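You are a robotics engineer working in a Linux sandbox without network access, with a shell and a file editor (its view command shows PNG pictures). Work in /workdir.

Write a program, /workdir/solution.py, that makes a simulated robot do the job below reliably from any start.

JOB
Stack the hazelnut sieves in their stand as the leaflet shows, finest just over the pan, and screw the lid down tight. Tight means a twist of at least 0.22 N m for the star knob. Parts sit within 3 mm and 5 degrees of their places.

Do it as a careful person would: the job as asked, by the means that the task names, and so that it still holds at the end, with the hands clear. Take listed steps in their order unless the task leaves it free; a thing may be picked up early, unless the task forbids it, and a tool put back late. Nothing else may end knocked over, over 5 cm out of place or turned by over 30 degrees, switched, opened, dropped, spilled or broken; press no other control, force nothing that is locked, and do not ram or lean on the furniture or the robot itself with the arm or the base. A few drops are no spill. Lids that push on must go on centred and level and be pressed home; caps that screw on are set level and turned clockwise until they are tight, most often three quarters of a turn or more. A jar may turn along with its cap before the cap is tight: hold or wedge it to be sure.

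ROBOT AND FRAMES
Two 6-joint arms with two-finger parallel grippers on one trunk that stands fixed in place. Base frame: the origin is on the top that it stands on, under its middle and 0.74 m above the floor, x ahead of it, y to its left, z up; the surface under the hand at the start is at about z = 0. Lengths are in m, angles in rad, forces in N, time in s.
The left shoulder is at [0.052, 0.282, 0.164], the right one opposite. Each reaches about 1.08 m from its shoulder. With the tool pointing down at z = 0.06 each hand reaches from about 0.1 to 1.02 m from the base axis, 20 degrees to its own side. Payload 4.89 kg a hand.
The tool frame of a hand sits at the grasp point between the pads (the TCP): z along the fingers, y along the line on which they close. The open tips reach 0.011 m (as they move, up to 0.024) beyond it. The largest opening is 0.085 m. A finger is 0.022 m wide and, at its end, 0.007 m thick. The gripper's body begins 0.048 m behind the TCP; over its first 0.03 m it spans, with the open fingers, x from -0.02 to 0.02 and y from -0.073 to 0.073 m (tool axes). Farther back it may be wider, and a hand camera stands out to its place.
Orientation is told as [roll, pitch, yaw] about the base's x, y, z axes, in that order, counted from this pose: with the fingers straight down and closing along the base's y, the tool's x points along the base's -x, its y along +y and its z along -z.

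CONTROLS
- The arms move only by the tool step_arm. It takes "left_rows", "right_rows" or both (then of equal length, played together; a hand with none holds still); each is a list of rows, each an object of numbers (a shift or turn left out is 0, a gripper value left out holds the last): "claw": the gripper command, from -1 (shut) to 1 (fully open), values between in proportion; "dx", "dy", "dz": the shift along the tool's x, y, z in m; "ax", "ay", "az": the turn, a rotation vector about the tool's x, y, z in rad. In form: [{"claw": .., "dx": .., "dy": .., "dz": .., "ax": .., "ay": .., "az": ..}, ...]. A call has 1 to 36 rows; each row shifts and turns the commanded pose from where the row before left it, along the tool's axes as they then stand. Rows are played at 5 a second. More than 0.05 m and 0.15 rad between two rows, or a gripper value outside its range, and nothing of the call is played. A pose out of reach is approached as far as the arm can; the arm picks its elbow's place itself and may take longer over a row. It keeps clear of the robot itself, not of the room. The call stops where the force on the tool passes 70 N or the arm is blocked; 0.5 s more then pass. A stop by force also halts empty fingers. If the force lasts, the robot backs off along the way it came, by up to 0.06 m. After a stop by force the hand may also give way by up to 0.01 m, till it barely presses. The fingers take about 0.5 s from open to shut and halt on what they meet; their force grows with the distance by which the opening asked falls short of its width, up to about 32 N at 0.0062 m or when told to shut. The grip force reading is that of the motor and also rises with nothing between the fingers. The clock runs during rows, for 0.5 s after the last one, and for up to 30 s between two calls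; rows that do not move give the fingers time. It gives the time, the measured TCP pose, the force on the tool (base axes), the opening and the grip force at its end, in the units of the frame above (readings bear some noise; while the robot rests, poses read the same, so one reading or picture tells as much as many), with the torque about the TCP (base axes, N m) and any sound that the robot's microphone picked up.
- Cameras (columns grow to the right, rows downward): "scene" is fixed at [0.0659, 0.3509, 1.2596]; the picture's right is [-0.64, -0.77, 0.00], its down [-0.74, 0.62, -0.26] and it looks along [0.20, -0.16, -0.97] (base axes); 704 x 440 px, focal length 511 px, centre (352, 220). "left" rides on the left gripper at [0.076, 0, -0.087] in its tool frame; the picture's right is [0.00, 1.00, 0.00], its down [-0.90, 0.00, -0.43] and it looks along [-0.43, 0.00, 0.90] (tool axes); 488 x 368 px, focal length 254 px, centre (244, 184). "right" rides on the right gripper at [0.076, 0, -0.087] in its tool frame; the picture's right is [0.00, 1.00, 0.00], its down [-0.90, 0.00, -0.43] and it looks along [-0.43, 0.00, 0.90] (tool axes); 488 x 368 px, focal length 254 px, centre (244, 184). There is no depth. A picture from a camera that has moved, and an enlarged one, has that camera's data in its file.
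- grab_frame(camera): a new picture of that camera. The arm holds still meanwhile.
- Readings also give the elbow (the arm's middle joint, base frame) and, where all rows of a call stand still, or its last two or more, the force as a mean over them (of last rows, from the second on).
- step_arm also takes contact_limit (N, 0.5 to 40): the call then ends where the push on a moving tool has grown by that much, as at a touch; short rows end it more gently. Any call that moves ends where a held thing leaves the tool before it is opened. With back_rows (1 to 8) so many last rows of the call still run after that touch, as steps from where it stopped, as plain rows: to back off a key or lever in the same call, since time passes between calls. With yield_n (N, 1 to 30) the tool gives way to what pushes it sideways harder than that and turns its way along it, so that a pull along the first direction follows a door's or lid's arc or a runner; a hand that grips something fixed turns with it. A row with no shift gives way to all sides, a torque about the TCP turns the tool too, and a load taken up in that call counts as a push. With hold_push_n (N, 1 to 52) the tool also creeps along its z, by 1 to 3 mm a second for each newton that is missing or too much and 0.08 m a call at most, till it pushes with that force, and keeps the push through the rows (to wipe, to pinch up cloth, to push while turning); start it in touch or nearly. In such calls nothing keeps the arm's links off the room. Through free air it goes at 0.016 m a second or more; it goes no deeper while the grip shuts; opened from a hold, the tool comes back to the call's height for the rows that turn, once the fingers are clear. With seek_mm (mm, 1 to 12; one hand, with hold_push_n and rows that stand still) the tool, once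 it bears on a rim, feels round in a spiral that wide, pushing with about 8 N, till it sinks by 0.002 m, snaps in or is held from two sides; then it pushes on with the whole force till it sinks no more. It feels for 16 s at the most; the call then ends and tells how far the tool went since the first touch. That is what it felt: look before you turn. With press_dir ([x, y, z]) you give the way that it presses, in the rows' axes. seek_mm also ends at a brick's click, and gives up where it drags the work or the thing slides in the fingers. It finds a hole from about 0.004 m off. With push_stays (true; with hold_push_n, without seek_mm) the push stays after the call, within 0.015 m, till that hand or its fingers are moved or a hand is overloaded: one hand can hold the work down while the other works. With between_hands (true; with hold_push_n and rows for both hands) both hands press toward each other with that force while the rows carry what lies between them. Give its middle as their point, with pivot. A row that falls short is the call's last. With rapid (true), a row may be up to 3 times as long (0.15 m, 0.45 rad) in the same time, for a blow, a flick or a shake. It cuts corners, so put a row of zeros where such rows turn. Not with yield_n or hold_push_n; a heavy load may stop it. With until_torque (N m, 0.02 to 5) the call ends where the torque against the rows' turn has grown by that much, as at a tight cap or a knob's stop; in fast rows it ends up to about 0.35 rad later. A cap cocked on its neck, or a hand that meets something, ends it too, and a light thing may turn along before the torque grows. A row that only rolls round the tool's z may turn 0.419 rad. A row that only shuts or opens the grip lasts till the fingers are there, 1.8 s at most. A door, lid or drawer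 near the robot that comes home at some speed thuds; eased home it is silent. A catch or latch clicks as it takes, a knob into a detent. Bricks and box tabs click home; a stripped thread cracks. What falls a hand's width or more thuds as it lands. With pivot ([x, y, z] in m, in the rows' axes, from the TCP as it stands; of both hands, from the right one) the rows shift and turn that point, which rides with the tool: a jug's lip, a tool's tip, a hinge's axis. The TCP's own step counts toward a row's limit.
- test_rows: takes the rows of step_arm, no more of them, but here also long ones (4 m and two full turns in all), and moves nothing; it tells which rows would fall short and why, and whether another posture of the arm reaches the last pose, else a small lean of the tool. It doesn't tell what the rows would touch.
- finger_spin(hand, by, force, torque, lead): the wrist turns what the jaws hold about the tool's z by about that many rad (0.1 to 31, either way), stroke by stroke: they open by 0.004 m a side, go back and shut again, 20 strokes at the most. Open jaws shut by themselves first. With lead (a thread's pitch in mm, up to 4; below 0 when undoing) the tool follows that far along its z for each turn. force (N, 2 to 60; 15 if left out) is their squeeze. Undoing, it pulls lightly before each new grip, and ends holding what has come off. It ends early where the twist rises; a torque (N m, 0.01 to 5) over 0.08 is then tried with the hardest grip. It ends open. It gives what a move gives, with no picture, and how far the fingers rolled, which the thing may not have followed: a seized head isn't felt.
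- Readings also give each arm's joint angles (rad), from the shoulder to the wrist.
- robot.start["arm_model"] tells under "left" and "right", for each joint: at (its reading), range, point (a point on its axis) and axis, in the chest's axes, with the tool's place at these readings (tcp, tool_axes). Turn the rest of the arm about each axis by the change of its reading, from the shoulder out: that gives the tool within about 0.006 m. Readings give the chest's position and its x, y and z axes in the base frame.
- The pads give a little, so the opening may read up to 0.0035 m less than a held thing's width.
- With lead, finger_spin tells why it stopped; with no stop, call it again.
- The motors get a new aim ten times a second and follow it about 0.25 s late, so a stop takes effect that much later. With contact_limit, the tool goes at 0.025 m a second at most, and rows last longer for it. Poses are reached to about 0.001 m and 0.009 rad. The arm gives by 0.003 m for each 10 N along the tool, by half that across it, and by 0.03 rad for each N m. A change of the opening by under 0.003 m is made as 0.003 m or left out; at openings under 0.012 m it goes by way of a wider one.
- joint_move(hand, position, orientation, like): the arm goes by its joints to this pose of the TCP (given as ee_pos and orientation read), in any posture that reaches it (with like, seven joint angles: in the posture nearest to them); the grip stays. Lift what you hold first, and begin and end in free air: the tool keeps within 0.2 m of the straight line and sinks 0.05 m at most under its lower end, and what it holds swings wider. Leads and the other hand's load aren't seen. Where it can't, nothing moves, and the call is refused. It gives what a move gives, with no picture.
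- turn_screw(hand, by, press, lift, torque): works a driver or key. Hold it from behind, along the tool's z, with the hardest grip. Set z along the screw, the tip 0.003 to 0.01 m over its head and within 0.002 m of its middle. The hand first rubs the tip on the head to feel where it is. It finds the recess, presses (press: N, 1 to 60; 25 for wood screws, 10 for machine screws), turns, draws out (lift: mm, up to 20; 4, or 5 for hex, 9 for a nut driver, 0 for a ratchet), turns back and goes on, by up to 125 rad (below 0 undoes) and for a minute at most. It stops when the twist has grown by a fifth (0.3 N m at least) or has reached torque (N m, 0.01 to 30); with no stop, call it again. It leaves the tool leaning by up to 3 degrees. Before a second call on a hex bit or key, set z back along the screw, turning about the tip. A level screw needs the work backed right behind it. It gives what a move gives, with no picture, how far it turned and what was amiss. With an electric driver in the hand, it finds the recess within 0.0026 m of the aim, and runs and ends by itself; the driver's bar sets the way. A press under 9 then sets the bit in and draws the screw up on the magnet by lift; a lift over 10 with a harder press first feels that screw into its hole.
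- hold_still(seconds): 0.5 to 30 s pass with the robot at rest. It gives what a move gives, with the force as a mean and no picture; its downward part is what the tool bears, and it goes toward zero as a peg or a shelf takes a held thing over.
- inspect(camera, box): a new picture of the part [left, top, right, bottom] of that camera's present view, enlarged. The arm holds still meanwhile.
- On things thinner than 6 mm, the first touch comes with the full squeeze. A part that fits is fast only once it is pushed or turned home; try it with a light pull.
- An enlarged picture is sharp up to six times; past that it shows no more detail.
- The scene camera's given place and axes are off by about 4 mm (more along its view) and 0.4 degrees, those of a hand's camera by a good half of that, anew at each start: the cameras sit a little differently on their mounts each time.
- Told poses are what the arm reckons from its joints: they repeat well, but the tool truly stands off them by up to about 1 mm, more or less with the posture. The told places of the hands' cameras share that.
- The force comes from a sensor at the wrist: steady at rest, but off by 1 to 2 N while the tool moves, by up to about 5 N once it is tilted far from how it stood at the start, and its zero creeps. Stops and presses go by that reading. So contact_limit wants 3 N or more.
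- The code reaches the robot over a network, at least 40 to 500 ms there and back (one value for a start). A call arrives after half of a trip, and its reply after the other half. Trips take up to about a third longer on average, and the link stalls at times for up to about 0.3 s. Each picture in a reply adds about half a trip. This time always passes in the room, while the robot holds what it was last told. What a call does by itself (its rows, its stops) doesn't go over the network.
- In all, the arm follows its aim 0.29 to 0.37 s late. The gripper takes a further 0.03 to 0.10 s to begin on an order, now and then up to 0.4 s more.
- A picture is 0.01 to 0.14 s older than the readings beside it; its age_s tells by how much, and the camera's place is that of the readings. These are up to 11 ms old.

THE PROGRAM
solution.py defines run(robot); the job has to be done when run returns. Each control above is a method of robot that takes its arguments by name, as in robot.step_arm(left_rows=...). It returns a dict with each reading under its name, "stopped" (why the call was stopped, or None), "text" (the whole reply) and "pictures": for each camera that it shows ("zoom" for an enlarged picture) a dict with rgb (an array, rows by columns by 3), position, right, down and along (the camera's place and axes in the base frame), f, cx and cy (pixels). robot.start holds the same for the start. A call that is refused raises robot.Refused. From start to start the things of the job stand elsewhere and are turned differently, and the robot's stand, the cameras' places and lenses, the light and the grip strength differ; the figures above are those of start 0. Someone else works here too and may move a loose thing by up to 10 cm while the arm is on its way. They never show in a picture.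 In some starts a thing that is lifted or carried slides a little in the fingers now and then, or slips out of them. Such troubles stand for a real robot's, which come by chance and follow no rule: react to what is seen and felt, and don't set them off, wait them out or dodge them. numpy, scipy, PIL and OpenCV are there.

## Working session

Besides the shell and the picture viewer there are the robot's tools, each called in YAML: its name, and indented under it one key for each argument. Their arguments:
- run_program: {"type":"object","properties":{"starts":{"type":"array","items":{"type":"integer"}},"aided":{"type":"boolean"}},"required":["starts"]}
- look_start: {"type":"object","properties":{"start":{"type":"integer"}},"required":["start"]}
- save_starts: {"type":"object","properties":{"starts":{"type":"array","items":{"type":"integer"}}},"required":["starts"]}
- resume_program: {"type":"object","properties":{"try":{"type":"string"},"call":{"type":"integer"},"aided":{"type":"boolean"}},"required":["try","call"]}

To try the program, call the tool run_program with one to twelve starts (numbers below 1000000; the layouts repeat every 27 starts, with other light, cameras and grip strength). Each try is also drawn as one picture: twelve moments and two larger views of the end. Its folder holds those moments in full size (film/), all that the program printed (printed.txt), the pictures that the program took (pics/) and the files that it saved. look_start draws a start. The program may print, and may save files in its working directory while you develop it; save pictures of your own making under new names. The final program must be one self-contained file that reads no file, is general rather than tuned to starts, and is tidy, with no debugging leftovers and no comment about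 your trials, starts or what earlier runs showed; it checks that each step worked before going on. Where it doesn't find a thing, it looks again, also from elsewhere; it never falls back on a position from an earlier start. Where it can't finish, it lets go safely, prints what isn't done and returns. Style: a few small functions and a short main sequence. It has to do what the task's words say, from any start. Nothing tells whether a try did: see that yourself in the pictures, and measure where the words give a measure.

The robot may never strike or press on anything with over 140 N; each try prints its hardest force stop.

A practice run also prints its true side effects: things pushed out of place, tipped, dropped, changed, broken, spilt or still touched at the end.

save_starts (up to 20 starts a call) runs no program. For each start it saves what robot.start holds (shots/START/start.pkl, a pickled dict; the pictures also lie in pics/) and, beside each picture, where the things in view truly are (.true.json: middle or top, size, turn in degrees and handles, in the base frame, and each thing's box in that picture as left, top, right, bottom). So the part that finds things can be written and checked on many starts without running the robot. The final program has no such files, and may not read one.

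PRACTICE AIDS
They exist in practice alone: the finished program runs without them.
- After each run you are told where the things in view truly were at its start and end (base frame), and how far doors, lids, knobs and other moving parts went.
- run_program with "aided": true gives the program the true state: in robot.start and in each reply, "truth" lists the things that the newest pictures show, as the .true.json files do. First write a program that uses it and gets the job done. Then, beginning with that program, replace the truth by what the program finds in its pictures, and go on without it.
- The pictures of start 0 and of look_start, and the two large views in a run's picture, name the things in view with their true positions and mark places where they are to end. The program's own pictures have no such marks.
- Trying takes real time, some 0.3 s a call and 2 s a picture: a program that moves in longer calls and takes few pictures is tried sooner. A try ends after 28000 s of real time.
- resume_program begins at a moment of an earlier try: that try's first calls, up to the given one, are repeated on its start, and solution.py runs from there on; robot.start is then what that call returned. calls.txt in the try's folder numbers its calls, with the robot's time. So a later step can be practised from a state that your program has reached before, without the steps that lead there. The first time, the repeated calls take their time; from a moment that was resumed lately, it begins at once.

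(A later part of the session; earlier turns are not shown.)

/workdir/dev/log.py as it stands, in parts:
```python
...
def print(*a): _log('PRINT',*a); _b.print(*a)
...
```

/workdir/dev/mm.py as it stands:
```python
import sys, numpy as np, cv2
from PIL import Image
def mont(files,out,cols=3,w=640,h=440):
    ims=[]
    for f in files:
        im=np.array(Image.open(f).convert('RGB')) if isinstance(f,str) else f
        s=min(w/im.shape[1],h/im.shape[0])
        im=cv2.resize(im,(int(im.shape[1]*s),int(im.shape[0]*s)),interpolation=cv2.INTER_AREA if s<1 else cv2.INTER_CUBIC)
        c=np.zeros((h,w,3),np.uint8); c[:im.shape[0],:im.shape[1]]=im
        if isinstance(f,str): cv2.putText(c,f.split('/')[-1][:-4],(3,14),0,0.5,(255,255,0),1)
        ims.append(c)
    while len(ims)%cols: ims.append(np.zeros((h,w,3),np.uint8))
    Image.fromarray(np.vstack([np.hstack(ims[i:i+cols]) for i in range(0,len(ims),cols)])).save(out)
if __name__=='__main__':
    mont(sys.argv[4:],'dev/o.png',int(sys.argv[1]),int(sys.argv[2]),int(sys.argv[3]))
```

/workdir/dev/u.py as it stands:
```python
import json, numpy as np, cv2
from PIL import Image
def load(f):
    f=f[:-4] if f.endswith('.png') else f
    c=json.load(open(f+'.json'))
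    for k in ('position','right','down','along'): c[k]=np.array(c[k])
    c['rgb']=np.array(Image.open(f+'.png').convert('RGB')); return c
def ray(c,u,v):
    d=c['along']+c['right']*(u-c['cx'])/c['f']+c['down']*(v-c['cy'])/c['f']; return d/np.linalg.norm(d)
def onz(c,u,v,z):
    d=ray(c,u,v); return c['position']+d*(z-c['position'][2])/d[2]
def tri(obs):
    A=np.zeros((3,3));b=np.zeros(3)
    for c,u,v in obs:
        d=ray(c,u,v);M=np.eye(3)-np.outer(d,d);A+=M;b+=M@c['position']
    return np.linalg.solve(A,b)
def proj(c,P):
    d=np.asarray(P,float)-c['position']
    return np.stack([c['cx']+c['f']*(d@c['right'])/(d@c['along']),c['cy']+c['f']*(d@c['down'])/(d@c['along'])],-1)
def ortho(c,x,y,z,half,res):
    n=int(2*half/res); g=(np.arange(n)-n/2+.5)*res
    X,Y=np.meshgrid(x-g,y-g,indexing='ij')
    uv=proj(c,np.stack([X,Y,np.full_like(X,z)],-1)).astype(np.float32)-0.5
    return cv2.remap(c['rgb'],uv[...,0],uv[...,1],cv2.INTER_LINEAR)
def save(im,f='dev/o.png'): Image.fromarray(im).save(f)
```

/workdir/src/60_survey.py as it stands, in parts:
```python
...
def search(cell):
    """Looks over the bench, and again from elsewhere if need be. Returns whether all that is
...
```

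```bash
cd /workdir && python3 - <<'E'
import sys,glob,numpy as np,cv2
sys.path.insert(0,'dev')
from mm import mont
from PIL import Image
ims=[]
for d in sorted(glob.glob('runs/051_*')):
    im=np.array(Image.open(d+'/film.png').convert('RGB'))[600:,:640].copy()
    cv2.putText(im,d[-4:],(5,24),0,.8,(255,255,0),2); ims.append(im)
mont(ims,'dev/o.png',3,640,400)
ims=[]
for d in sorted(glob.glob('runs/051_*')):
    f=[f for f in sorted(glob.glob(d+'/pics/*.png')) if 'scene' not in f][-1]
    im=np.array(Image.open(f).convert('RGB')).copy()
    cv2.putText(im,d[-4:],(5,24),0,.8,(255,255,0),2); ims.append(im)
mont(ims,'dev/o2.png',4,440,332)
E
```

```text
(no output)
```

View /workdir/dev/o.png

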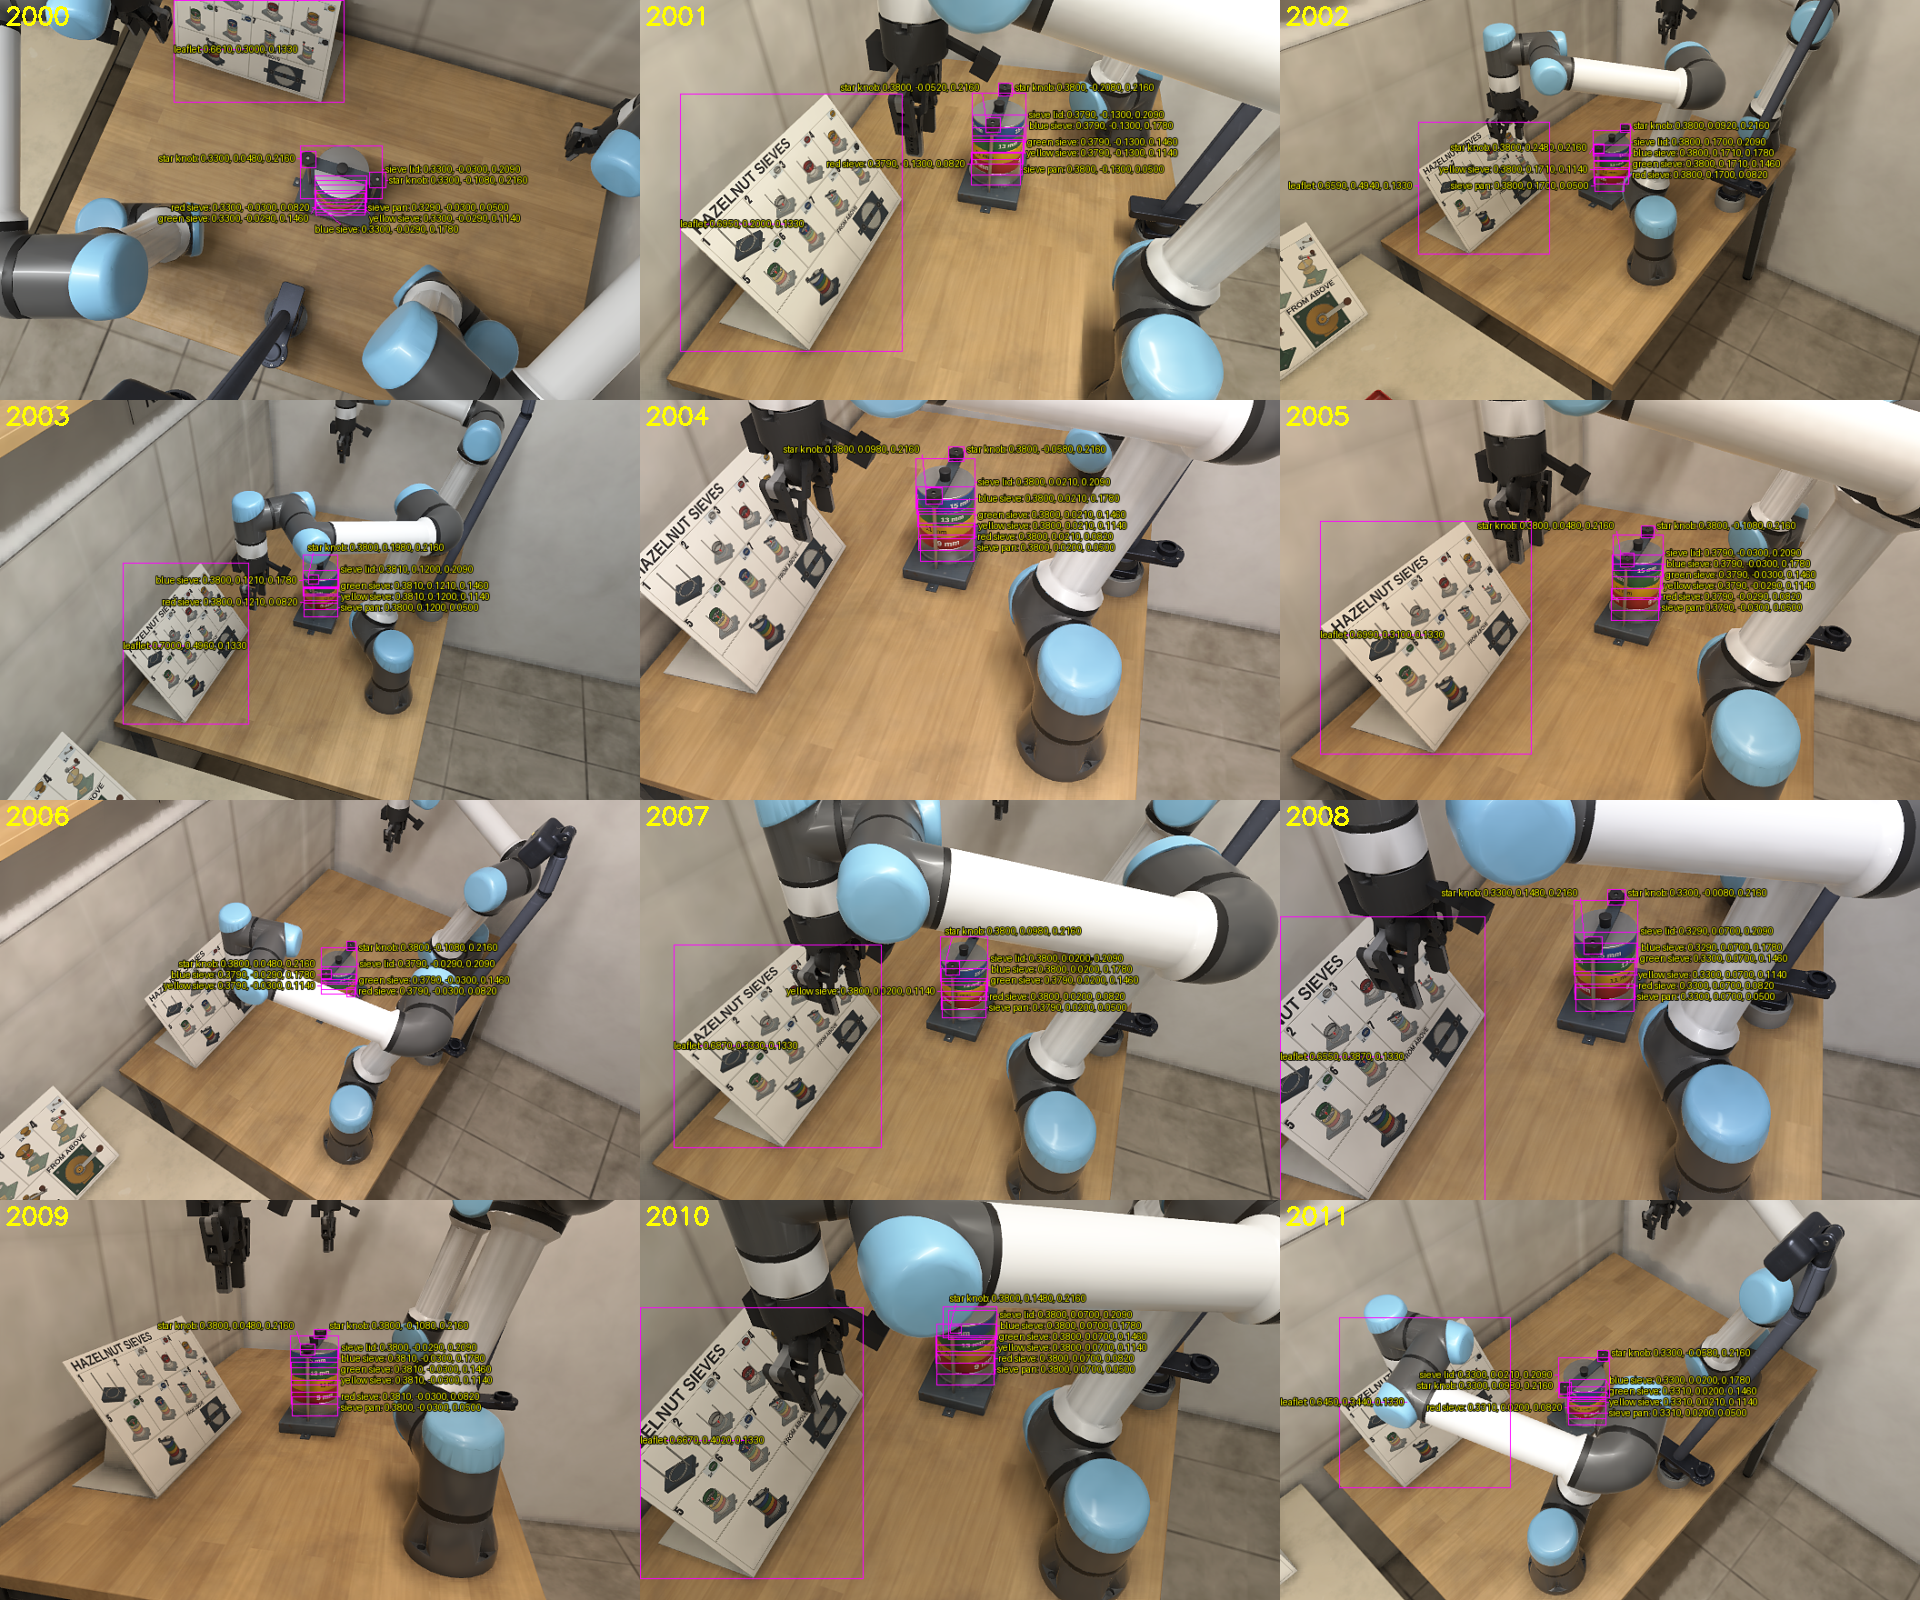

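View /workdir/dev/o2.png

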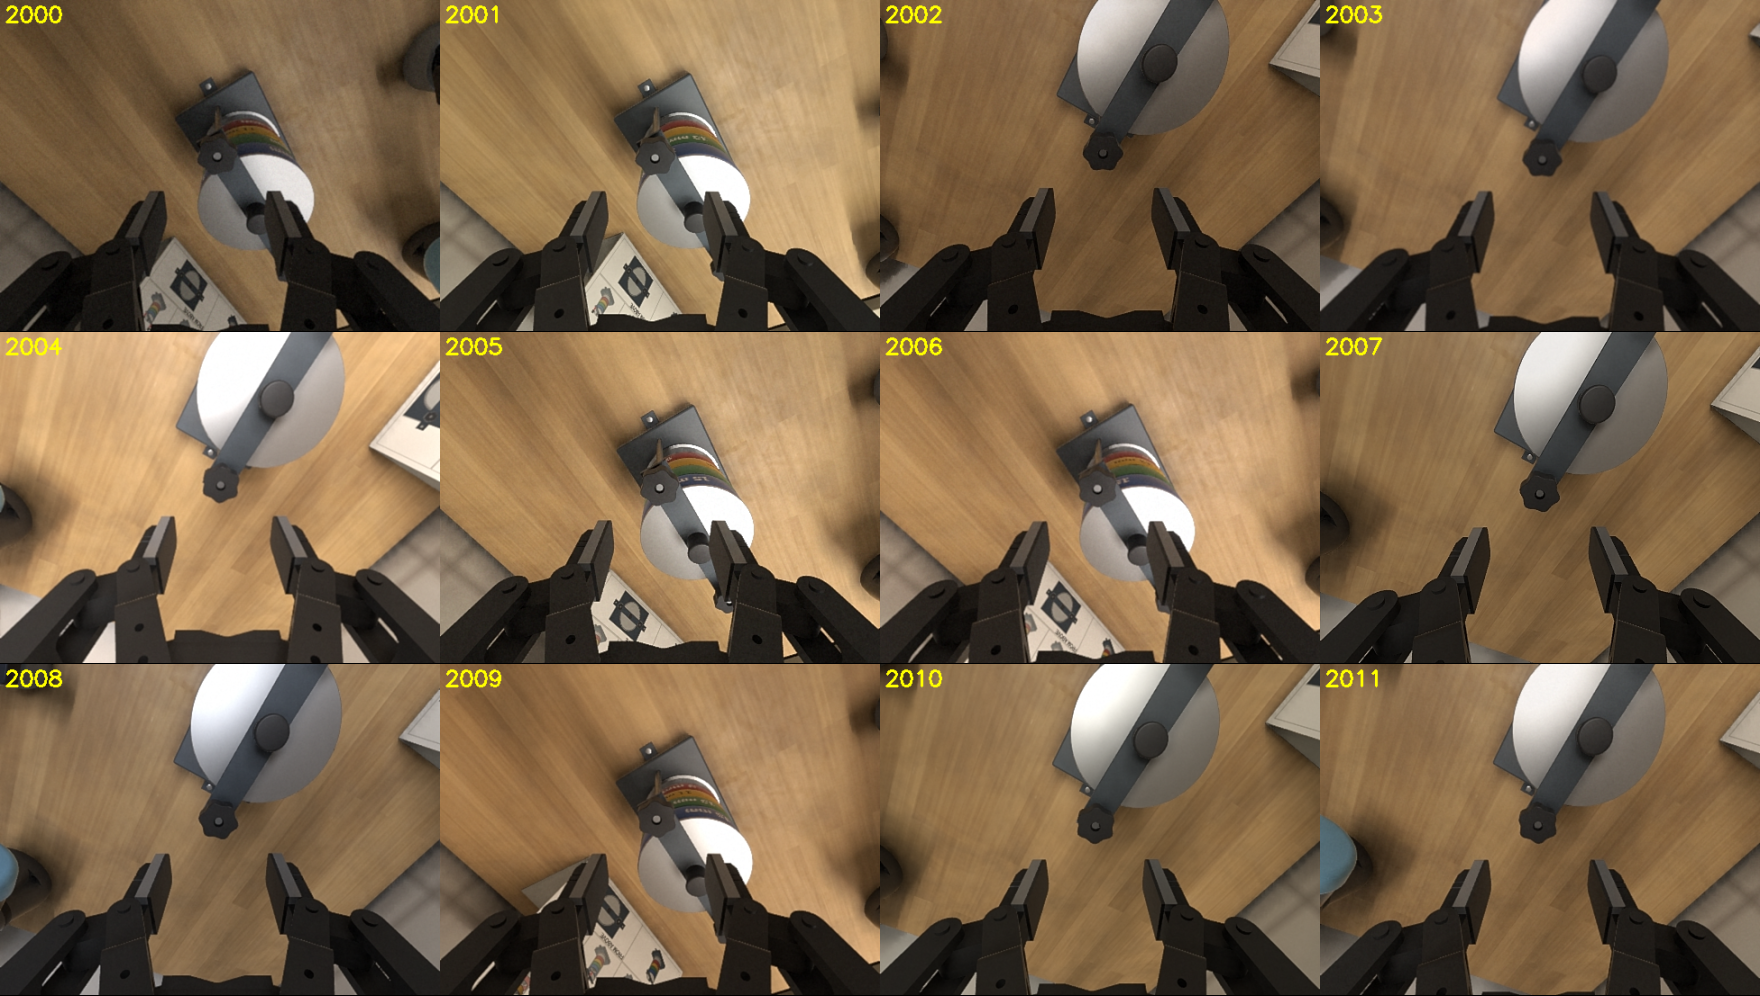

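```bash
cd /workdir && grep -h "'torque'" runs/050_start1001/log.txt | cut -c1-260; for d in runs/051_*; do echo $d $(grep -c finger_spin $d/calls.txt); done; grep -rn -i -l "twist" dev/*.py dev/*.txt runs/0[0-2]*/printed.txt 2>/dev/null | head
```

```text
 534.1     right {'hand': 'right', 'by': 15.0, 'force': 15, 'torque': 0.35, 'lead': 1.25} -> [ 0.3298  0.0477  0.2391 -0.007   0.005  -1.635 ] op 0.0512 F [ 0.1 -0.1  0.5]   14.992
 596.7     right {'hand': 'right', 'by': 15.0, 'force': 15, 'torque': 0.35, 'lead': 1.25} -> [ 0.33   -0.1074  0.2381 -0.005  -0.012  -1.902 ] op 0.0477 F [-0.2 -0.5  0.8]   14.992
 660.9     right {'hand': 'right', 'by': 15.0, 'force': 15, 'torque': 0.35, 'lead': 1.25} -> [ 0.3297  0.0477  0.2349 -0.002  -0.012  -1.632 ] op 0.0506 F [ 0.  -0.2  0.7]   14.992
 723.9     right {'hand': 'right', 'by': 15.0, 'force': 15, 'torque': 0.35, 'lead': 1.25} -> [ 0.3295 -0.1081  0.2358  0.005  -0.01   -1.904 ] op 0.0477 F [-0.2 -0.4  0.9]   14.992
 750.4     right {'hand': 'right', 'by': 3.0, 'force': 15, 'torque': 0.35, 'lead': 1.25} -> [ 0.3297  0.0481  0.2359  0.002   0.     -0.113 ] op 0.0499 F [-0.4 -0.1  1.1]   3.002
 772.8     right {'hand': 'right', 'by': 3.0, 'force': 15, 'torque': 0.35, 'lead': 1.25} -> [ 0.33   -0.1079  0.2357 -0.003  -0.003  -0.375 ] op 0.0486 F [-0.2 -0.3  0.7]   3.002
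 796.2     right {'hand': 'right', 'by': 3.0, 'force': 15, 'torque': 0.35, 'lead': 1.25} -> [ 0.3297  0.0482  0.2335 -0.005  -0.002  -0.108 ] op 0.0509 F [-0.2 -0.6  0.7]   3.002
 818.7     right {'hand': 'right', 'by': 3.0, 'force': 15, 'torque': 0.35, 'lead': 1.25} -> [ 0.3304 -0.1081  0.2354 -0.009   0.     -0.384 ] op 0.0493 F [-0.4 -0.3  0.6]   3.002
 842.6     right {'hand': 'right', 'by': 3.0, 'force': 15, 'torque': 0.35, 'lead': 1.25} -> [ 0.3297  0.048   0.2351  0.002   0.003  -1.033 ] op 0.0509 F [ 0.  -0.1  0.3] the twist at the wrist rose to the torque asked for  1.955
 867.6     right {'hand': 'right', 'by': 3.0, 'force': 15, 'torque': 0.35, 'lead': 1.25} -> [ 0.3298 -0.1077  0.2349 -0.002   0.     -1.234 ] op 0.0499 F [-0.4 -0.1  0.4] the twist at the wrist rose to the torque asked for  1.955
 888.3     right {'hand': 'right', 'by': 3.0, 'force': 15, 'torque': 0.35, 'lead': 1.25} -> [0.3291 0.0477 0.2346 0.     0.005  0.494 ] op 0.0509 F [-0.6  0.2  0.8] the twist at the wrist rose to the torque asked for  0.297
 906.3     right {'hand': 'right', 'by': 3.0, 'force': 15, 'torque': 0.35, 'lead': 1.25} -> [ 0.3293 -0.108   0.2358  0.002  -0.004   0.309 ] op 0.0499 F [-0.3 -0.4  0.2] the twist at the wrist rose to the torque asked for  0.14
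runs/051_start2000 12
runs/051_start2001 14
runs/051_start2002 12
runs/051_start2003 12
runs/051_start2004 12
runs/051_start2005 12
runs/051_start2006 12
runs/051_start2007 12
runs/051_start2008 14
runs/051_start2009 12
runs/051_start2010 14
runs/051_start2011 12
runs/014_start1/printed.txt
runs/016_start1/printed.txt
```

```bash
cd /workdir && grep -h "'torque'" runs/*/log.txt | sed -E 's/.*F \[[^]]*\] //; s/ +-?[0-9.]+$//' | sort | uniq -c; echo; grep -i "twist" runs/016_start1/printed.txt | cut -c1-400 | tail -6
python3 - <<'E'
import sys,glob,re,numpy as np
sys.path.insert(0,'dev')
from u import load
import json
for s in (2001,2005,2006,2008,2010):
    d=f'runs/051_start{s}'; T={int(l.split()[0]):l.split()[1] for l in open(d+'/calls.txt')}
    out=[]
    for f in sorted(glob.glob(d+'/pics/*.png')):
        n=int(re.search(r'(\d+)_',f.split('/')[-1]).group(1))
        if n==0: continue
        p=json.load(open(f[:-4]+'.json'))['position']
        out.append('%d%s(%.2f,%.2f,%.2f)'%(n,f.split('_')[-1][0],*p))
    print(s,' '.join(out[12:]))
E
```

```text
    506 
    272 the twist at the wrist rose to the torque asked for

r spin |t 678.6 [0.3798, -0.108, 0.2352] [-0.005, 0.007, -0.417] F [0.02, -0.49, 0.19] T [0.1, -0.03, 0.0] op 0.0483 0.2 the twist at the wrist rose to the torque asked for
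r spin |t 715.4 [0.3801, 0.0483, 0.2364] [0.002, -0.002, 0.422] F [0.31, -0.38, 0.51] T [0.03, -0.02, 0.03] op 0.0497 0.1 the twist at the wrist rose to the torque asked for
r spin |t 735.9 [0.3794, -0.1077, 0.2367] [0.0, 0.002, -0.445] F [0.11, 0.03, 0.74] T [-0.03, -0.01, 0.03] op 0.0505 0.0 the twist at the wrist rose to the torque asked for
2001 61r(0.38,-0.48,0.19) 66r(0.38,-0.47,0.12) 68r(0.38,-0.47,0.12) 70r(0.38,-0.47,0.19) 74r(0.30,-0.19,0.39) 76r(0.30,-0.19,0.19) 83r(0.30,-0.19,0.15) 86r(0.30,-0.19,0.22) 90r(0.55,-0.21,0.19) 94r(0.56,-0.21,0.12) 97r(0.56,-0.21,0.12) 99r(0.56,-0.21,0.19) 102r(0.29,-0.17,0.39) 105r(0.29,-0.17,0.22) 109r(0.29,-0.17,0.18) 113r(0.29,-0.17,0.25) 119l(0.23,0.19,0.19) 123l(0.20,0.22,0.14) 126l(0.20,0.22,0.14) 128l(0.22,0.23,0.21) 131l(0.32,-0.07,0.40) 134l(0.32,-0.07,0.27) 138l(0.32,-0.07,0.23) 142l(0.32,-0.07,0.30) 147r(0.30,-0.43,0.19) 152r(0.30,-0.44,0.12) 154r(0.30,-0.44,0.12) 156r(0.29,-0.43,0.19) 160r(0.29,-0.09,0.39) 162r(0.29,-0.09,0.28) 166r(0.29,-0.09,0.25) 170r(0.29,-0.09,0.32) 173r(0.16,-0.16,0.19) 178r(0.15,-0.16,0.12) 180r(0.15,-0.16,0.12) 182r(0.15,-0.16,0.19) 185r(0.37,-0.22,0.39) 187r(0.37,-0.22,0.31) 192r(0.37,-0.23,0.28) 195r(0.37,-0.23,0.35) 200l(0.41,0.15,0.20) 205l(0.41,0.14,0.13) 207l(0.41,0.14,0.13) 209l(0.41,0.14,0.20) 213l(0.30,-0.13,0.36) 217l(0.30,-0.13,0.33) 219l(0.30,-0.13,0.36) 222l(0.31,-0.13,0.34) 237r(0.46,-0.13,0.40) 240r(0.28,-0.14,0.39) 243l(0.47,0.26,0.61) 246r(0.47,-0.26,0.61) 249l(0.37,0.06,0.61) 255r(0.37,-0.06,0.61) 262l(0.37,0.18,0.20) 266l(0.37,0.18,0.13) 269l(0.37,0.18,0.13) 271l(0.37,0.18,0.20) 275l(0.46,-0.13,0.36) 279l(0.46,-0.13,0.32) 283l(0.45,-0.13,0.39) 288r(0.24,-0.43,0.20) 292r(0.20,-0.43,0.14) 294r(0.20,-0.43,0.14) 297r(0.24,-0.43,0.20) 301r(0.37,-0.06,0.39) 307r(0.37,-0.06,0.36) 310r(0.38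,-0.06,0.43) 314r(0.24,-0.67,0.11) 318r(0.26,-0.60,0.06) 321r(0.26,-0.60,0.06) 323r(0.29,-0.63,0.11) 328r(0.26,-0.24,0.30) 333r(0.26,-0.24,0.27) 337r(0.26,-0.24,0.34) 406r(0.34,-0.12,0.40) 409r(0.34,-0.27,0.40)
2005 62r(0.37,-0.30,0.19) 67r(0.37,-0.30,0.12) 69r(0.37,-0.29,0.12) 71r(0.37,-0.29,0.19) 75r(0.30,-0.09,0.39) 77r(0.30,-0.09,0.19) 84r(0.30,-0.09,0.15) 87r(0.30,-0.09,0.22) 91r(0.50,-0.05,0.19) 95r(0.50,-0.05,0.12) 98r(0.50,-0.05,0.12) 100r(0.50,-0.05,0.19) 103r(0.30,-0.09,0.38) 106r(0.30,-0.09,0.22) 110r(0.30,-0.09,0.18) 114r(0.30,-0.09,0.25) 120l(0.26,0.30,0.19) 124l(0.28,0.29,0.12) 126l(0.27,0.29,0.12) 129l(0.27,0.29,0.19) 132l(0.30,0.03,0.39) 134l(0.30,0.03,0.25) 139l(0.30,0.03,0.22) 141l(0.30,0.03,0.25) 146l(0.30,0.03,0.23) 159l(0.29,-0.07,0.30) 163l(0.29,-0.07,0.30) 166l(0.47,0.26,0.61) 169r(0.47,-0.26,0.61) 172l(0.37,0.06,0.61) 178r(0.37,-0.06,0.61) 186l(0.21,0.22,0.19) 190l(0.21,0.23,0.12) 192l(0.21,0.23,0.12) 194l(0.21,0.23,0.19) 198l(0.45,-0.09,0.39) 200l(0.46,-0.09,0.25) 204l(0.45,-0.09,0.22) 207l(0.45,-0.09,0.29) 213r(0.12,-0.20,0.21) 217r(0.11,-0.21,0.14) 220r(0.11,-0.21,0.14) 222r(0.12,-0.20,0.20) 225r(0.32,-0.08,0.40) 227r(0.32,-0.08,0.30) 231r(0.32,-0.08,0.26) 235r(0.32,-0.08,0.33) 238r(0.18,-0.09,0.19) 242r(0.17,-0.10,0.12) 245r(0.17,-0.10,0.12) 247r(0.17,-0.10,0.19) 250r(0.36,-0.13,0.39) 252r(0.37,-0.13,0.32) 256r(0.37,-0.13,0.28) 260r(0.37,-0.13,0.35) 265l(0.39,0.20,0.20) 269l(0.39,0.21,0.13) 271l(0.39,0.21,0.13) 273l(0.39,0.21,0.20) 278l(0.30,-0.03,0.36) 282l(0.30,-0.03,0.32) 285l(0.30,-0.03,0.39) 291r(0.38,-0.27,0.18) 295r(0.39,-0.27,0.11) 297r(0.39,-0.27,0.11) 299r(0.39,-0.27,0.18) 303r(0.32,-0.01,0.36) 309r(0.32,-0.01,0.33) 312r(0.32,-0.01,0.39) 315r(0.25,-0.23,0.18) 319r(0.25,-0.20,0.11) 321r(0.25,-0.20,0.11) 323r(0.25,-0.20,0.18) 328r(0.31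,-0.13,0.36) 333r(0.31,-0.13,0.33) 336r(0.31,-0.14,0.40) 396r(0.34,-0.02,0.40) 399r(0.34,-0.17,0.40)
2006 63r(0.49,-0.29,0.19) 68r(0.49,-0.29,0.12) 70r(0.49,-0.29,0.12) 72r(0.49,-0.29,0.19) 76r(0.30,-0.09,0.39) 79r(0.30,-0.09,0.19) 85r(0.30,-0.09,0.15) 89r(0.30,-0.09,0.22) 93r(0.48,-0.06,0.19) 97r(0.48,-0.06,0.12) 100r(0.48,-0.06,0.12) 102r(0.48,-0.06,0.19) 105r(0.30,-0.09,0.39) 108r(0.30,-0.09,0.22) 113r(0.30,-0.09,0.18) 116r(0.30,-0.09,0.25) 122l(0.32,0.31,0.19) 127l(0.32,0.32,0.12) 129l(0.32,0.32,0.12) 131l(0.32,0.32,0.19) 135l(0.30,0.03,0.39) 137l(0.30,0.03,0.25) 142l(0.30,0.03,0.22) 145l(0.30,0.03,0.29) 148l(0.16,0.03,0.19) 153l(0.16,0.03,0.12) 160l(0.47,0.26,0.61) 163r(0.47,-0.26,0.61) 166l(0.37,0.06,0.61) 172r(0.37,-0.06,0.61) 180r(0.10,-0.20,0.19) 184r(0.09,-0.20,0.12) 186r(0.09,-0.20,0.12) 188r(0.09,-0.20,0.19) 192r(0.44,-0.11,0.39) 194r(0.44,-0.11,0.28) 198r(0.44,-0.11,0.25) 202r(0.44,-0.11,0.32) 207l(0.08,0.17,0.19) 212l(0.07,0.17,0.12) 214l(0.07,0.17,0.12) 216l(0.07,0.17,0.19) 219l(0.36,0.06,0.39) 221l(0.36,0.07,0.32) 226l(0.36,0.07,0.28) 229l(0.36,0.07,0.35) 232l(0.44,0.19,0.20) 237l(0.43,0.18,0.13) 239l(0.43,0.18,0.13) 241l(0.43,0.18,0.20) 245l(0.30,-0.03,0.36) 250l(0.30,-0.03,0.32) 253l(0.30,-0.03,0.39) 258r(0.31,-0.45,0.19) 262r(0.31,-0.44,0.11) 265r(0.31,-0.44,0.11) 267r(0.31,-0.44,0.18) 271r(0.32,-0.00,0.36) 276r(0.33,-0.01,0.33) 280r(0.33,-0.01,0.40) 283r(0.40,-0.24,0.18) 287r(0.41,-0.27,0.12) 289r(0.41,-0.27,0.12) 291r(0.41,-0.27,0.18) 296r(0.31,-0.14,0.36) 301r(0.31,-0.14,0.33) 304r(0.31,-0.14,0.40) 366r(0.34,-0.02,0.40) 369r(0.34,-0.17,0.40)
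2008 62r(0.36,-0.36,0.19) 67r(0.38,-0.34,0.12) 69r(0.37,-0.34,0.12) 71r(0.37,-0.34,0.19) 75r(0.25,0.01,0.39) 77r(0.25,0.01,0.19) 84r(0.25,0.01,0.15) 87r(0.25,0.01,0.22) 91r(0.33,-0.19,0.19) 95r(0.33,-0.17,0.12) 98r(0.33,-0.17,0.12) 100r(0.33,-0.17,0.19) 104r(0.25,0.01,0.39) 106r(0.25,0.01,0.22) 111r(0.25,0.01,0.18) 114r(0.25,0.01,0.26) 120l(0.34,0.36,0.19) 125l(0.34,0.36,0.12) 127l(0.34,0.36,0.12) 129l(0.34,0.36,0.19) 132l(0.24,0.03,0.39) 135l(0.24,0.03,0.25) 139l(0.24,0.03,0.22) 143l(0.24,0.03,0.29) 146l(0.14,0.05,0.19) 151l(0.16,0.05,0.12) 153l(0.16,0.05,0.12) 155l(0.16,0.05,0.19) 159l(0.39,0.15,0.39) 161l(0.39,0.15,0.29) 165l(0.39,0.15,0.25) 169l(0.39,0.15,0.32) 172l(0.08,0.13,0.19) 177l(0.08,0.13,0.12) 179l(0.08,0.13,0.12) 181l(0.08,0.13,0.19) 184l(0.24,0.08,0.39) 186l(0.24,0.08,0.32) 191l(0.24,0.08,0.28) 194l(0.24,0.08,0.35) 197l(0.55,0.08,0.20) 202l(0.55,0.07,0.13) 204l(0.55,0.07,0.13) 210l(0.47,0.26,0.61) 214r(0.47,-0.26,0.61) 217l(0.37,0.06,0.61) 222r(0.37,-0.06,0.61) 230r(0.60,-0.07,0.20) 234r(0.60,-0.07,0.13) 236r(0.60,-0.07,0.13) 238r(0.60,-0.07,0.20) 243r(0.25,0.07,0.36) 247r(0.25,0.07,0.32) 250r(0.25,0.07,0.39) 253r(0.20,-0.20,0.18) 258r(0.20,-0.23,0.11) 260r(0.20,-0.23,0.11) 262r(0.20,-0.23,0.18) 266r(0.28,0.10,0.36) 272r(0.28,0.10,0.33) 275r(0.28,0.10,0.40) 278r(0.25,-0.33,0.20) 283r(0.24,-0.36,0.13) 285r(0.24,-0.36,0.13) 287r(0.25,-0.35,0.20) 291r(0.29,-0.04,0.38) 297r(0.28,-0.04,0.34) 300r(0.28,-0.04,0.41) 371l(0.29,0.22,0.40) 374l(0.29,0.06,0.40)
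2010 63r(0.29,-0.20,0.19) 68r(0.30,-0.20,0.12) 70r(0.30,-0.20,0.12) 72r(0.30,-0.20,0.19) 76r(0.29,0.03,0.39) 79r(0.29,0.03,0.19) 85r(0.29,0.03,0.16) 89r(0.29,0.03,0.22) 93r(0.48,-0.10,0.19) 97r(0.49,-0.10,0.12) 105l(0.47,0.26,0.61) 108r(0.47,-0.26,0.61) 111l(0.37,0.06,0.61) 117r(0.37,-0.06,0.61) 125r(0.59,-0.18,0.19) 130r(0.59,-0.18,0.12) 132r(0.59,-0.18,0.12) 134r(0.59,-0.18,0.19) 142l(0.47,0.26,0.61) 145r(0.47,-0.26,0.61) 148l(0.37,0.06,0.61) 154r(0.37,-0.06,0.61) 162l(0.50,0.06,0.19) 166l(0.50,0.06,0.12) 169l(0.50,0.06,0.12) 171l(0.50,0.06,0.19) 174l(0.46,0.13,0.39) 176l(0.46,0.13,0.22) 181l(0.46,0.13,0.18) 184l(0.46,0.13,0.25) 188l(0.26,0.34,0.21) 192l(0.24,0.34,0.15) 194l(0.24,0.34,0.15) 196l(0.26,0.35,0.21) 200l(0.34,0.12,0.41) 202l(0.33,0.12,0.28) 206l(0.34,0.12,0.24) 209l(0.34,0.11,0.31) 213l(0.20,0.15,0.19) 217l(0.20,0.15,0.12) 219l(0.20,0.15,0.12) 222l(0.20,0.15,0.19) 225l(0.44,0.15,0.39) 227l(0.44,0.15,0.29) 231l(0.44,0.15,0.26) 233l(0.44,0.15,0.29) 238l(0.44,0.15,0.26) 241l(0.44,0.15,0.32) 244l(0.15,0.17,0.19) 249l(0.16,0.15,0.12) 251l(0.16,0.15,0.12) 253l(0.16,0.15,0.19) 256l(0.29,0.08,0.39) 259l(0.29,0.08,0.32) 263l(0.29,0.08,0.28) 266l(0.29,0.08,0.35) 269l(0.50,0.28,0.20) 274l(0.50,0.27,0.13) 276l(0.50,0.27,0.13) 278l(0.50,0.27,0.20) 282l(0.31,0.07,0.36) 287l(0.31,0.07,0.32) 290l(0.31,0.07,0.39) 295r(0.14,-0.23,0.20) 300r(0.13,-0.26,0.14) 302r(0.13,-0.26,0.14) 304r(0.14,-0.23,0.20) 308r(0.36,0.12,0.39) 314r(0.36,0.12,0.35) 317r(0.36,0.12,0.42) 320r(0.47,-0.32,0.18) 324r(0.47,-0.31,0.11) 326r(0.47,-0.31,0.11) 328r(0.47,-0.31,0.18) 333r(0.32,-0.05,0.36) 338r(0.31,-0.04,0.33) 341r(0.31,-0.04,0.40) 412l(0.34,0.21,0.40) 415l(0.34,0.06,0.40)
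```

```bash
cd /workdir && python3 - <<'E'
import sys,glob,numpy as np,cv2
sys.path.insert(0,'dev')
from mm import mont
from PIL import Image
ims=[]
for s,ns in ((2001,(213,217,222,283)),(2005,(134,139,146,207)),(2006,(148,153)),(2008,(204,210)),(2010,(93,97,134,162))):
    for n in ns:
        f=glob.glob(f'runs/051_start{s}/pics/{n:03d}_*.png')[0]
        im=np.array(Image.open(f).convert('RGB')).copy(); cv2.putText(im,f'{s} #{n}',(5,24),0,.8,(255,255,0),2); ims.append(im)
mont(ims,'dev/o.png',4,440,332)
E
```

```text
(no output)
```

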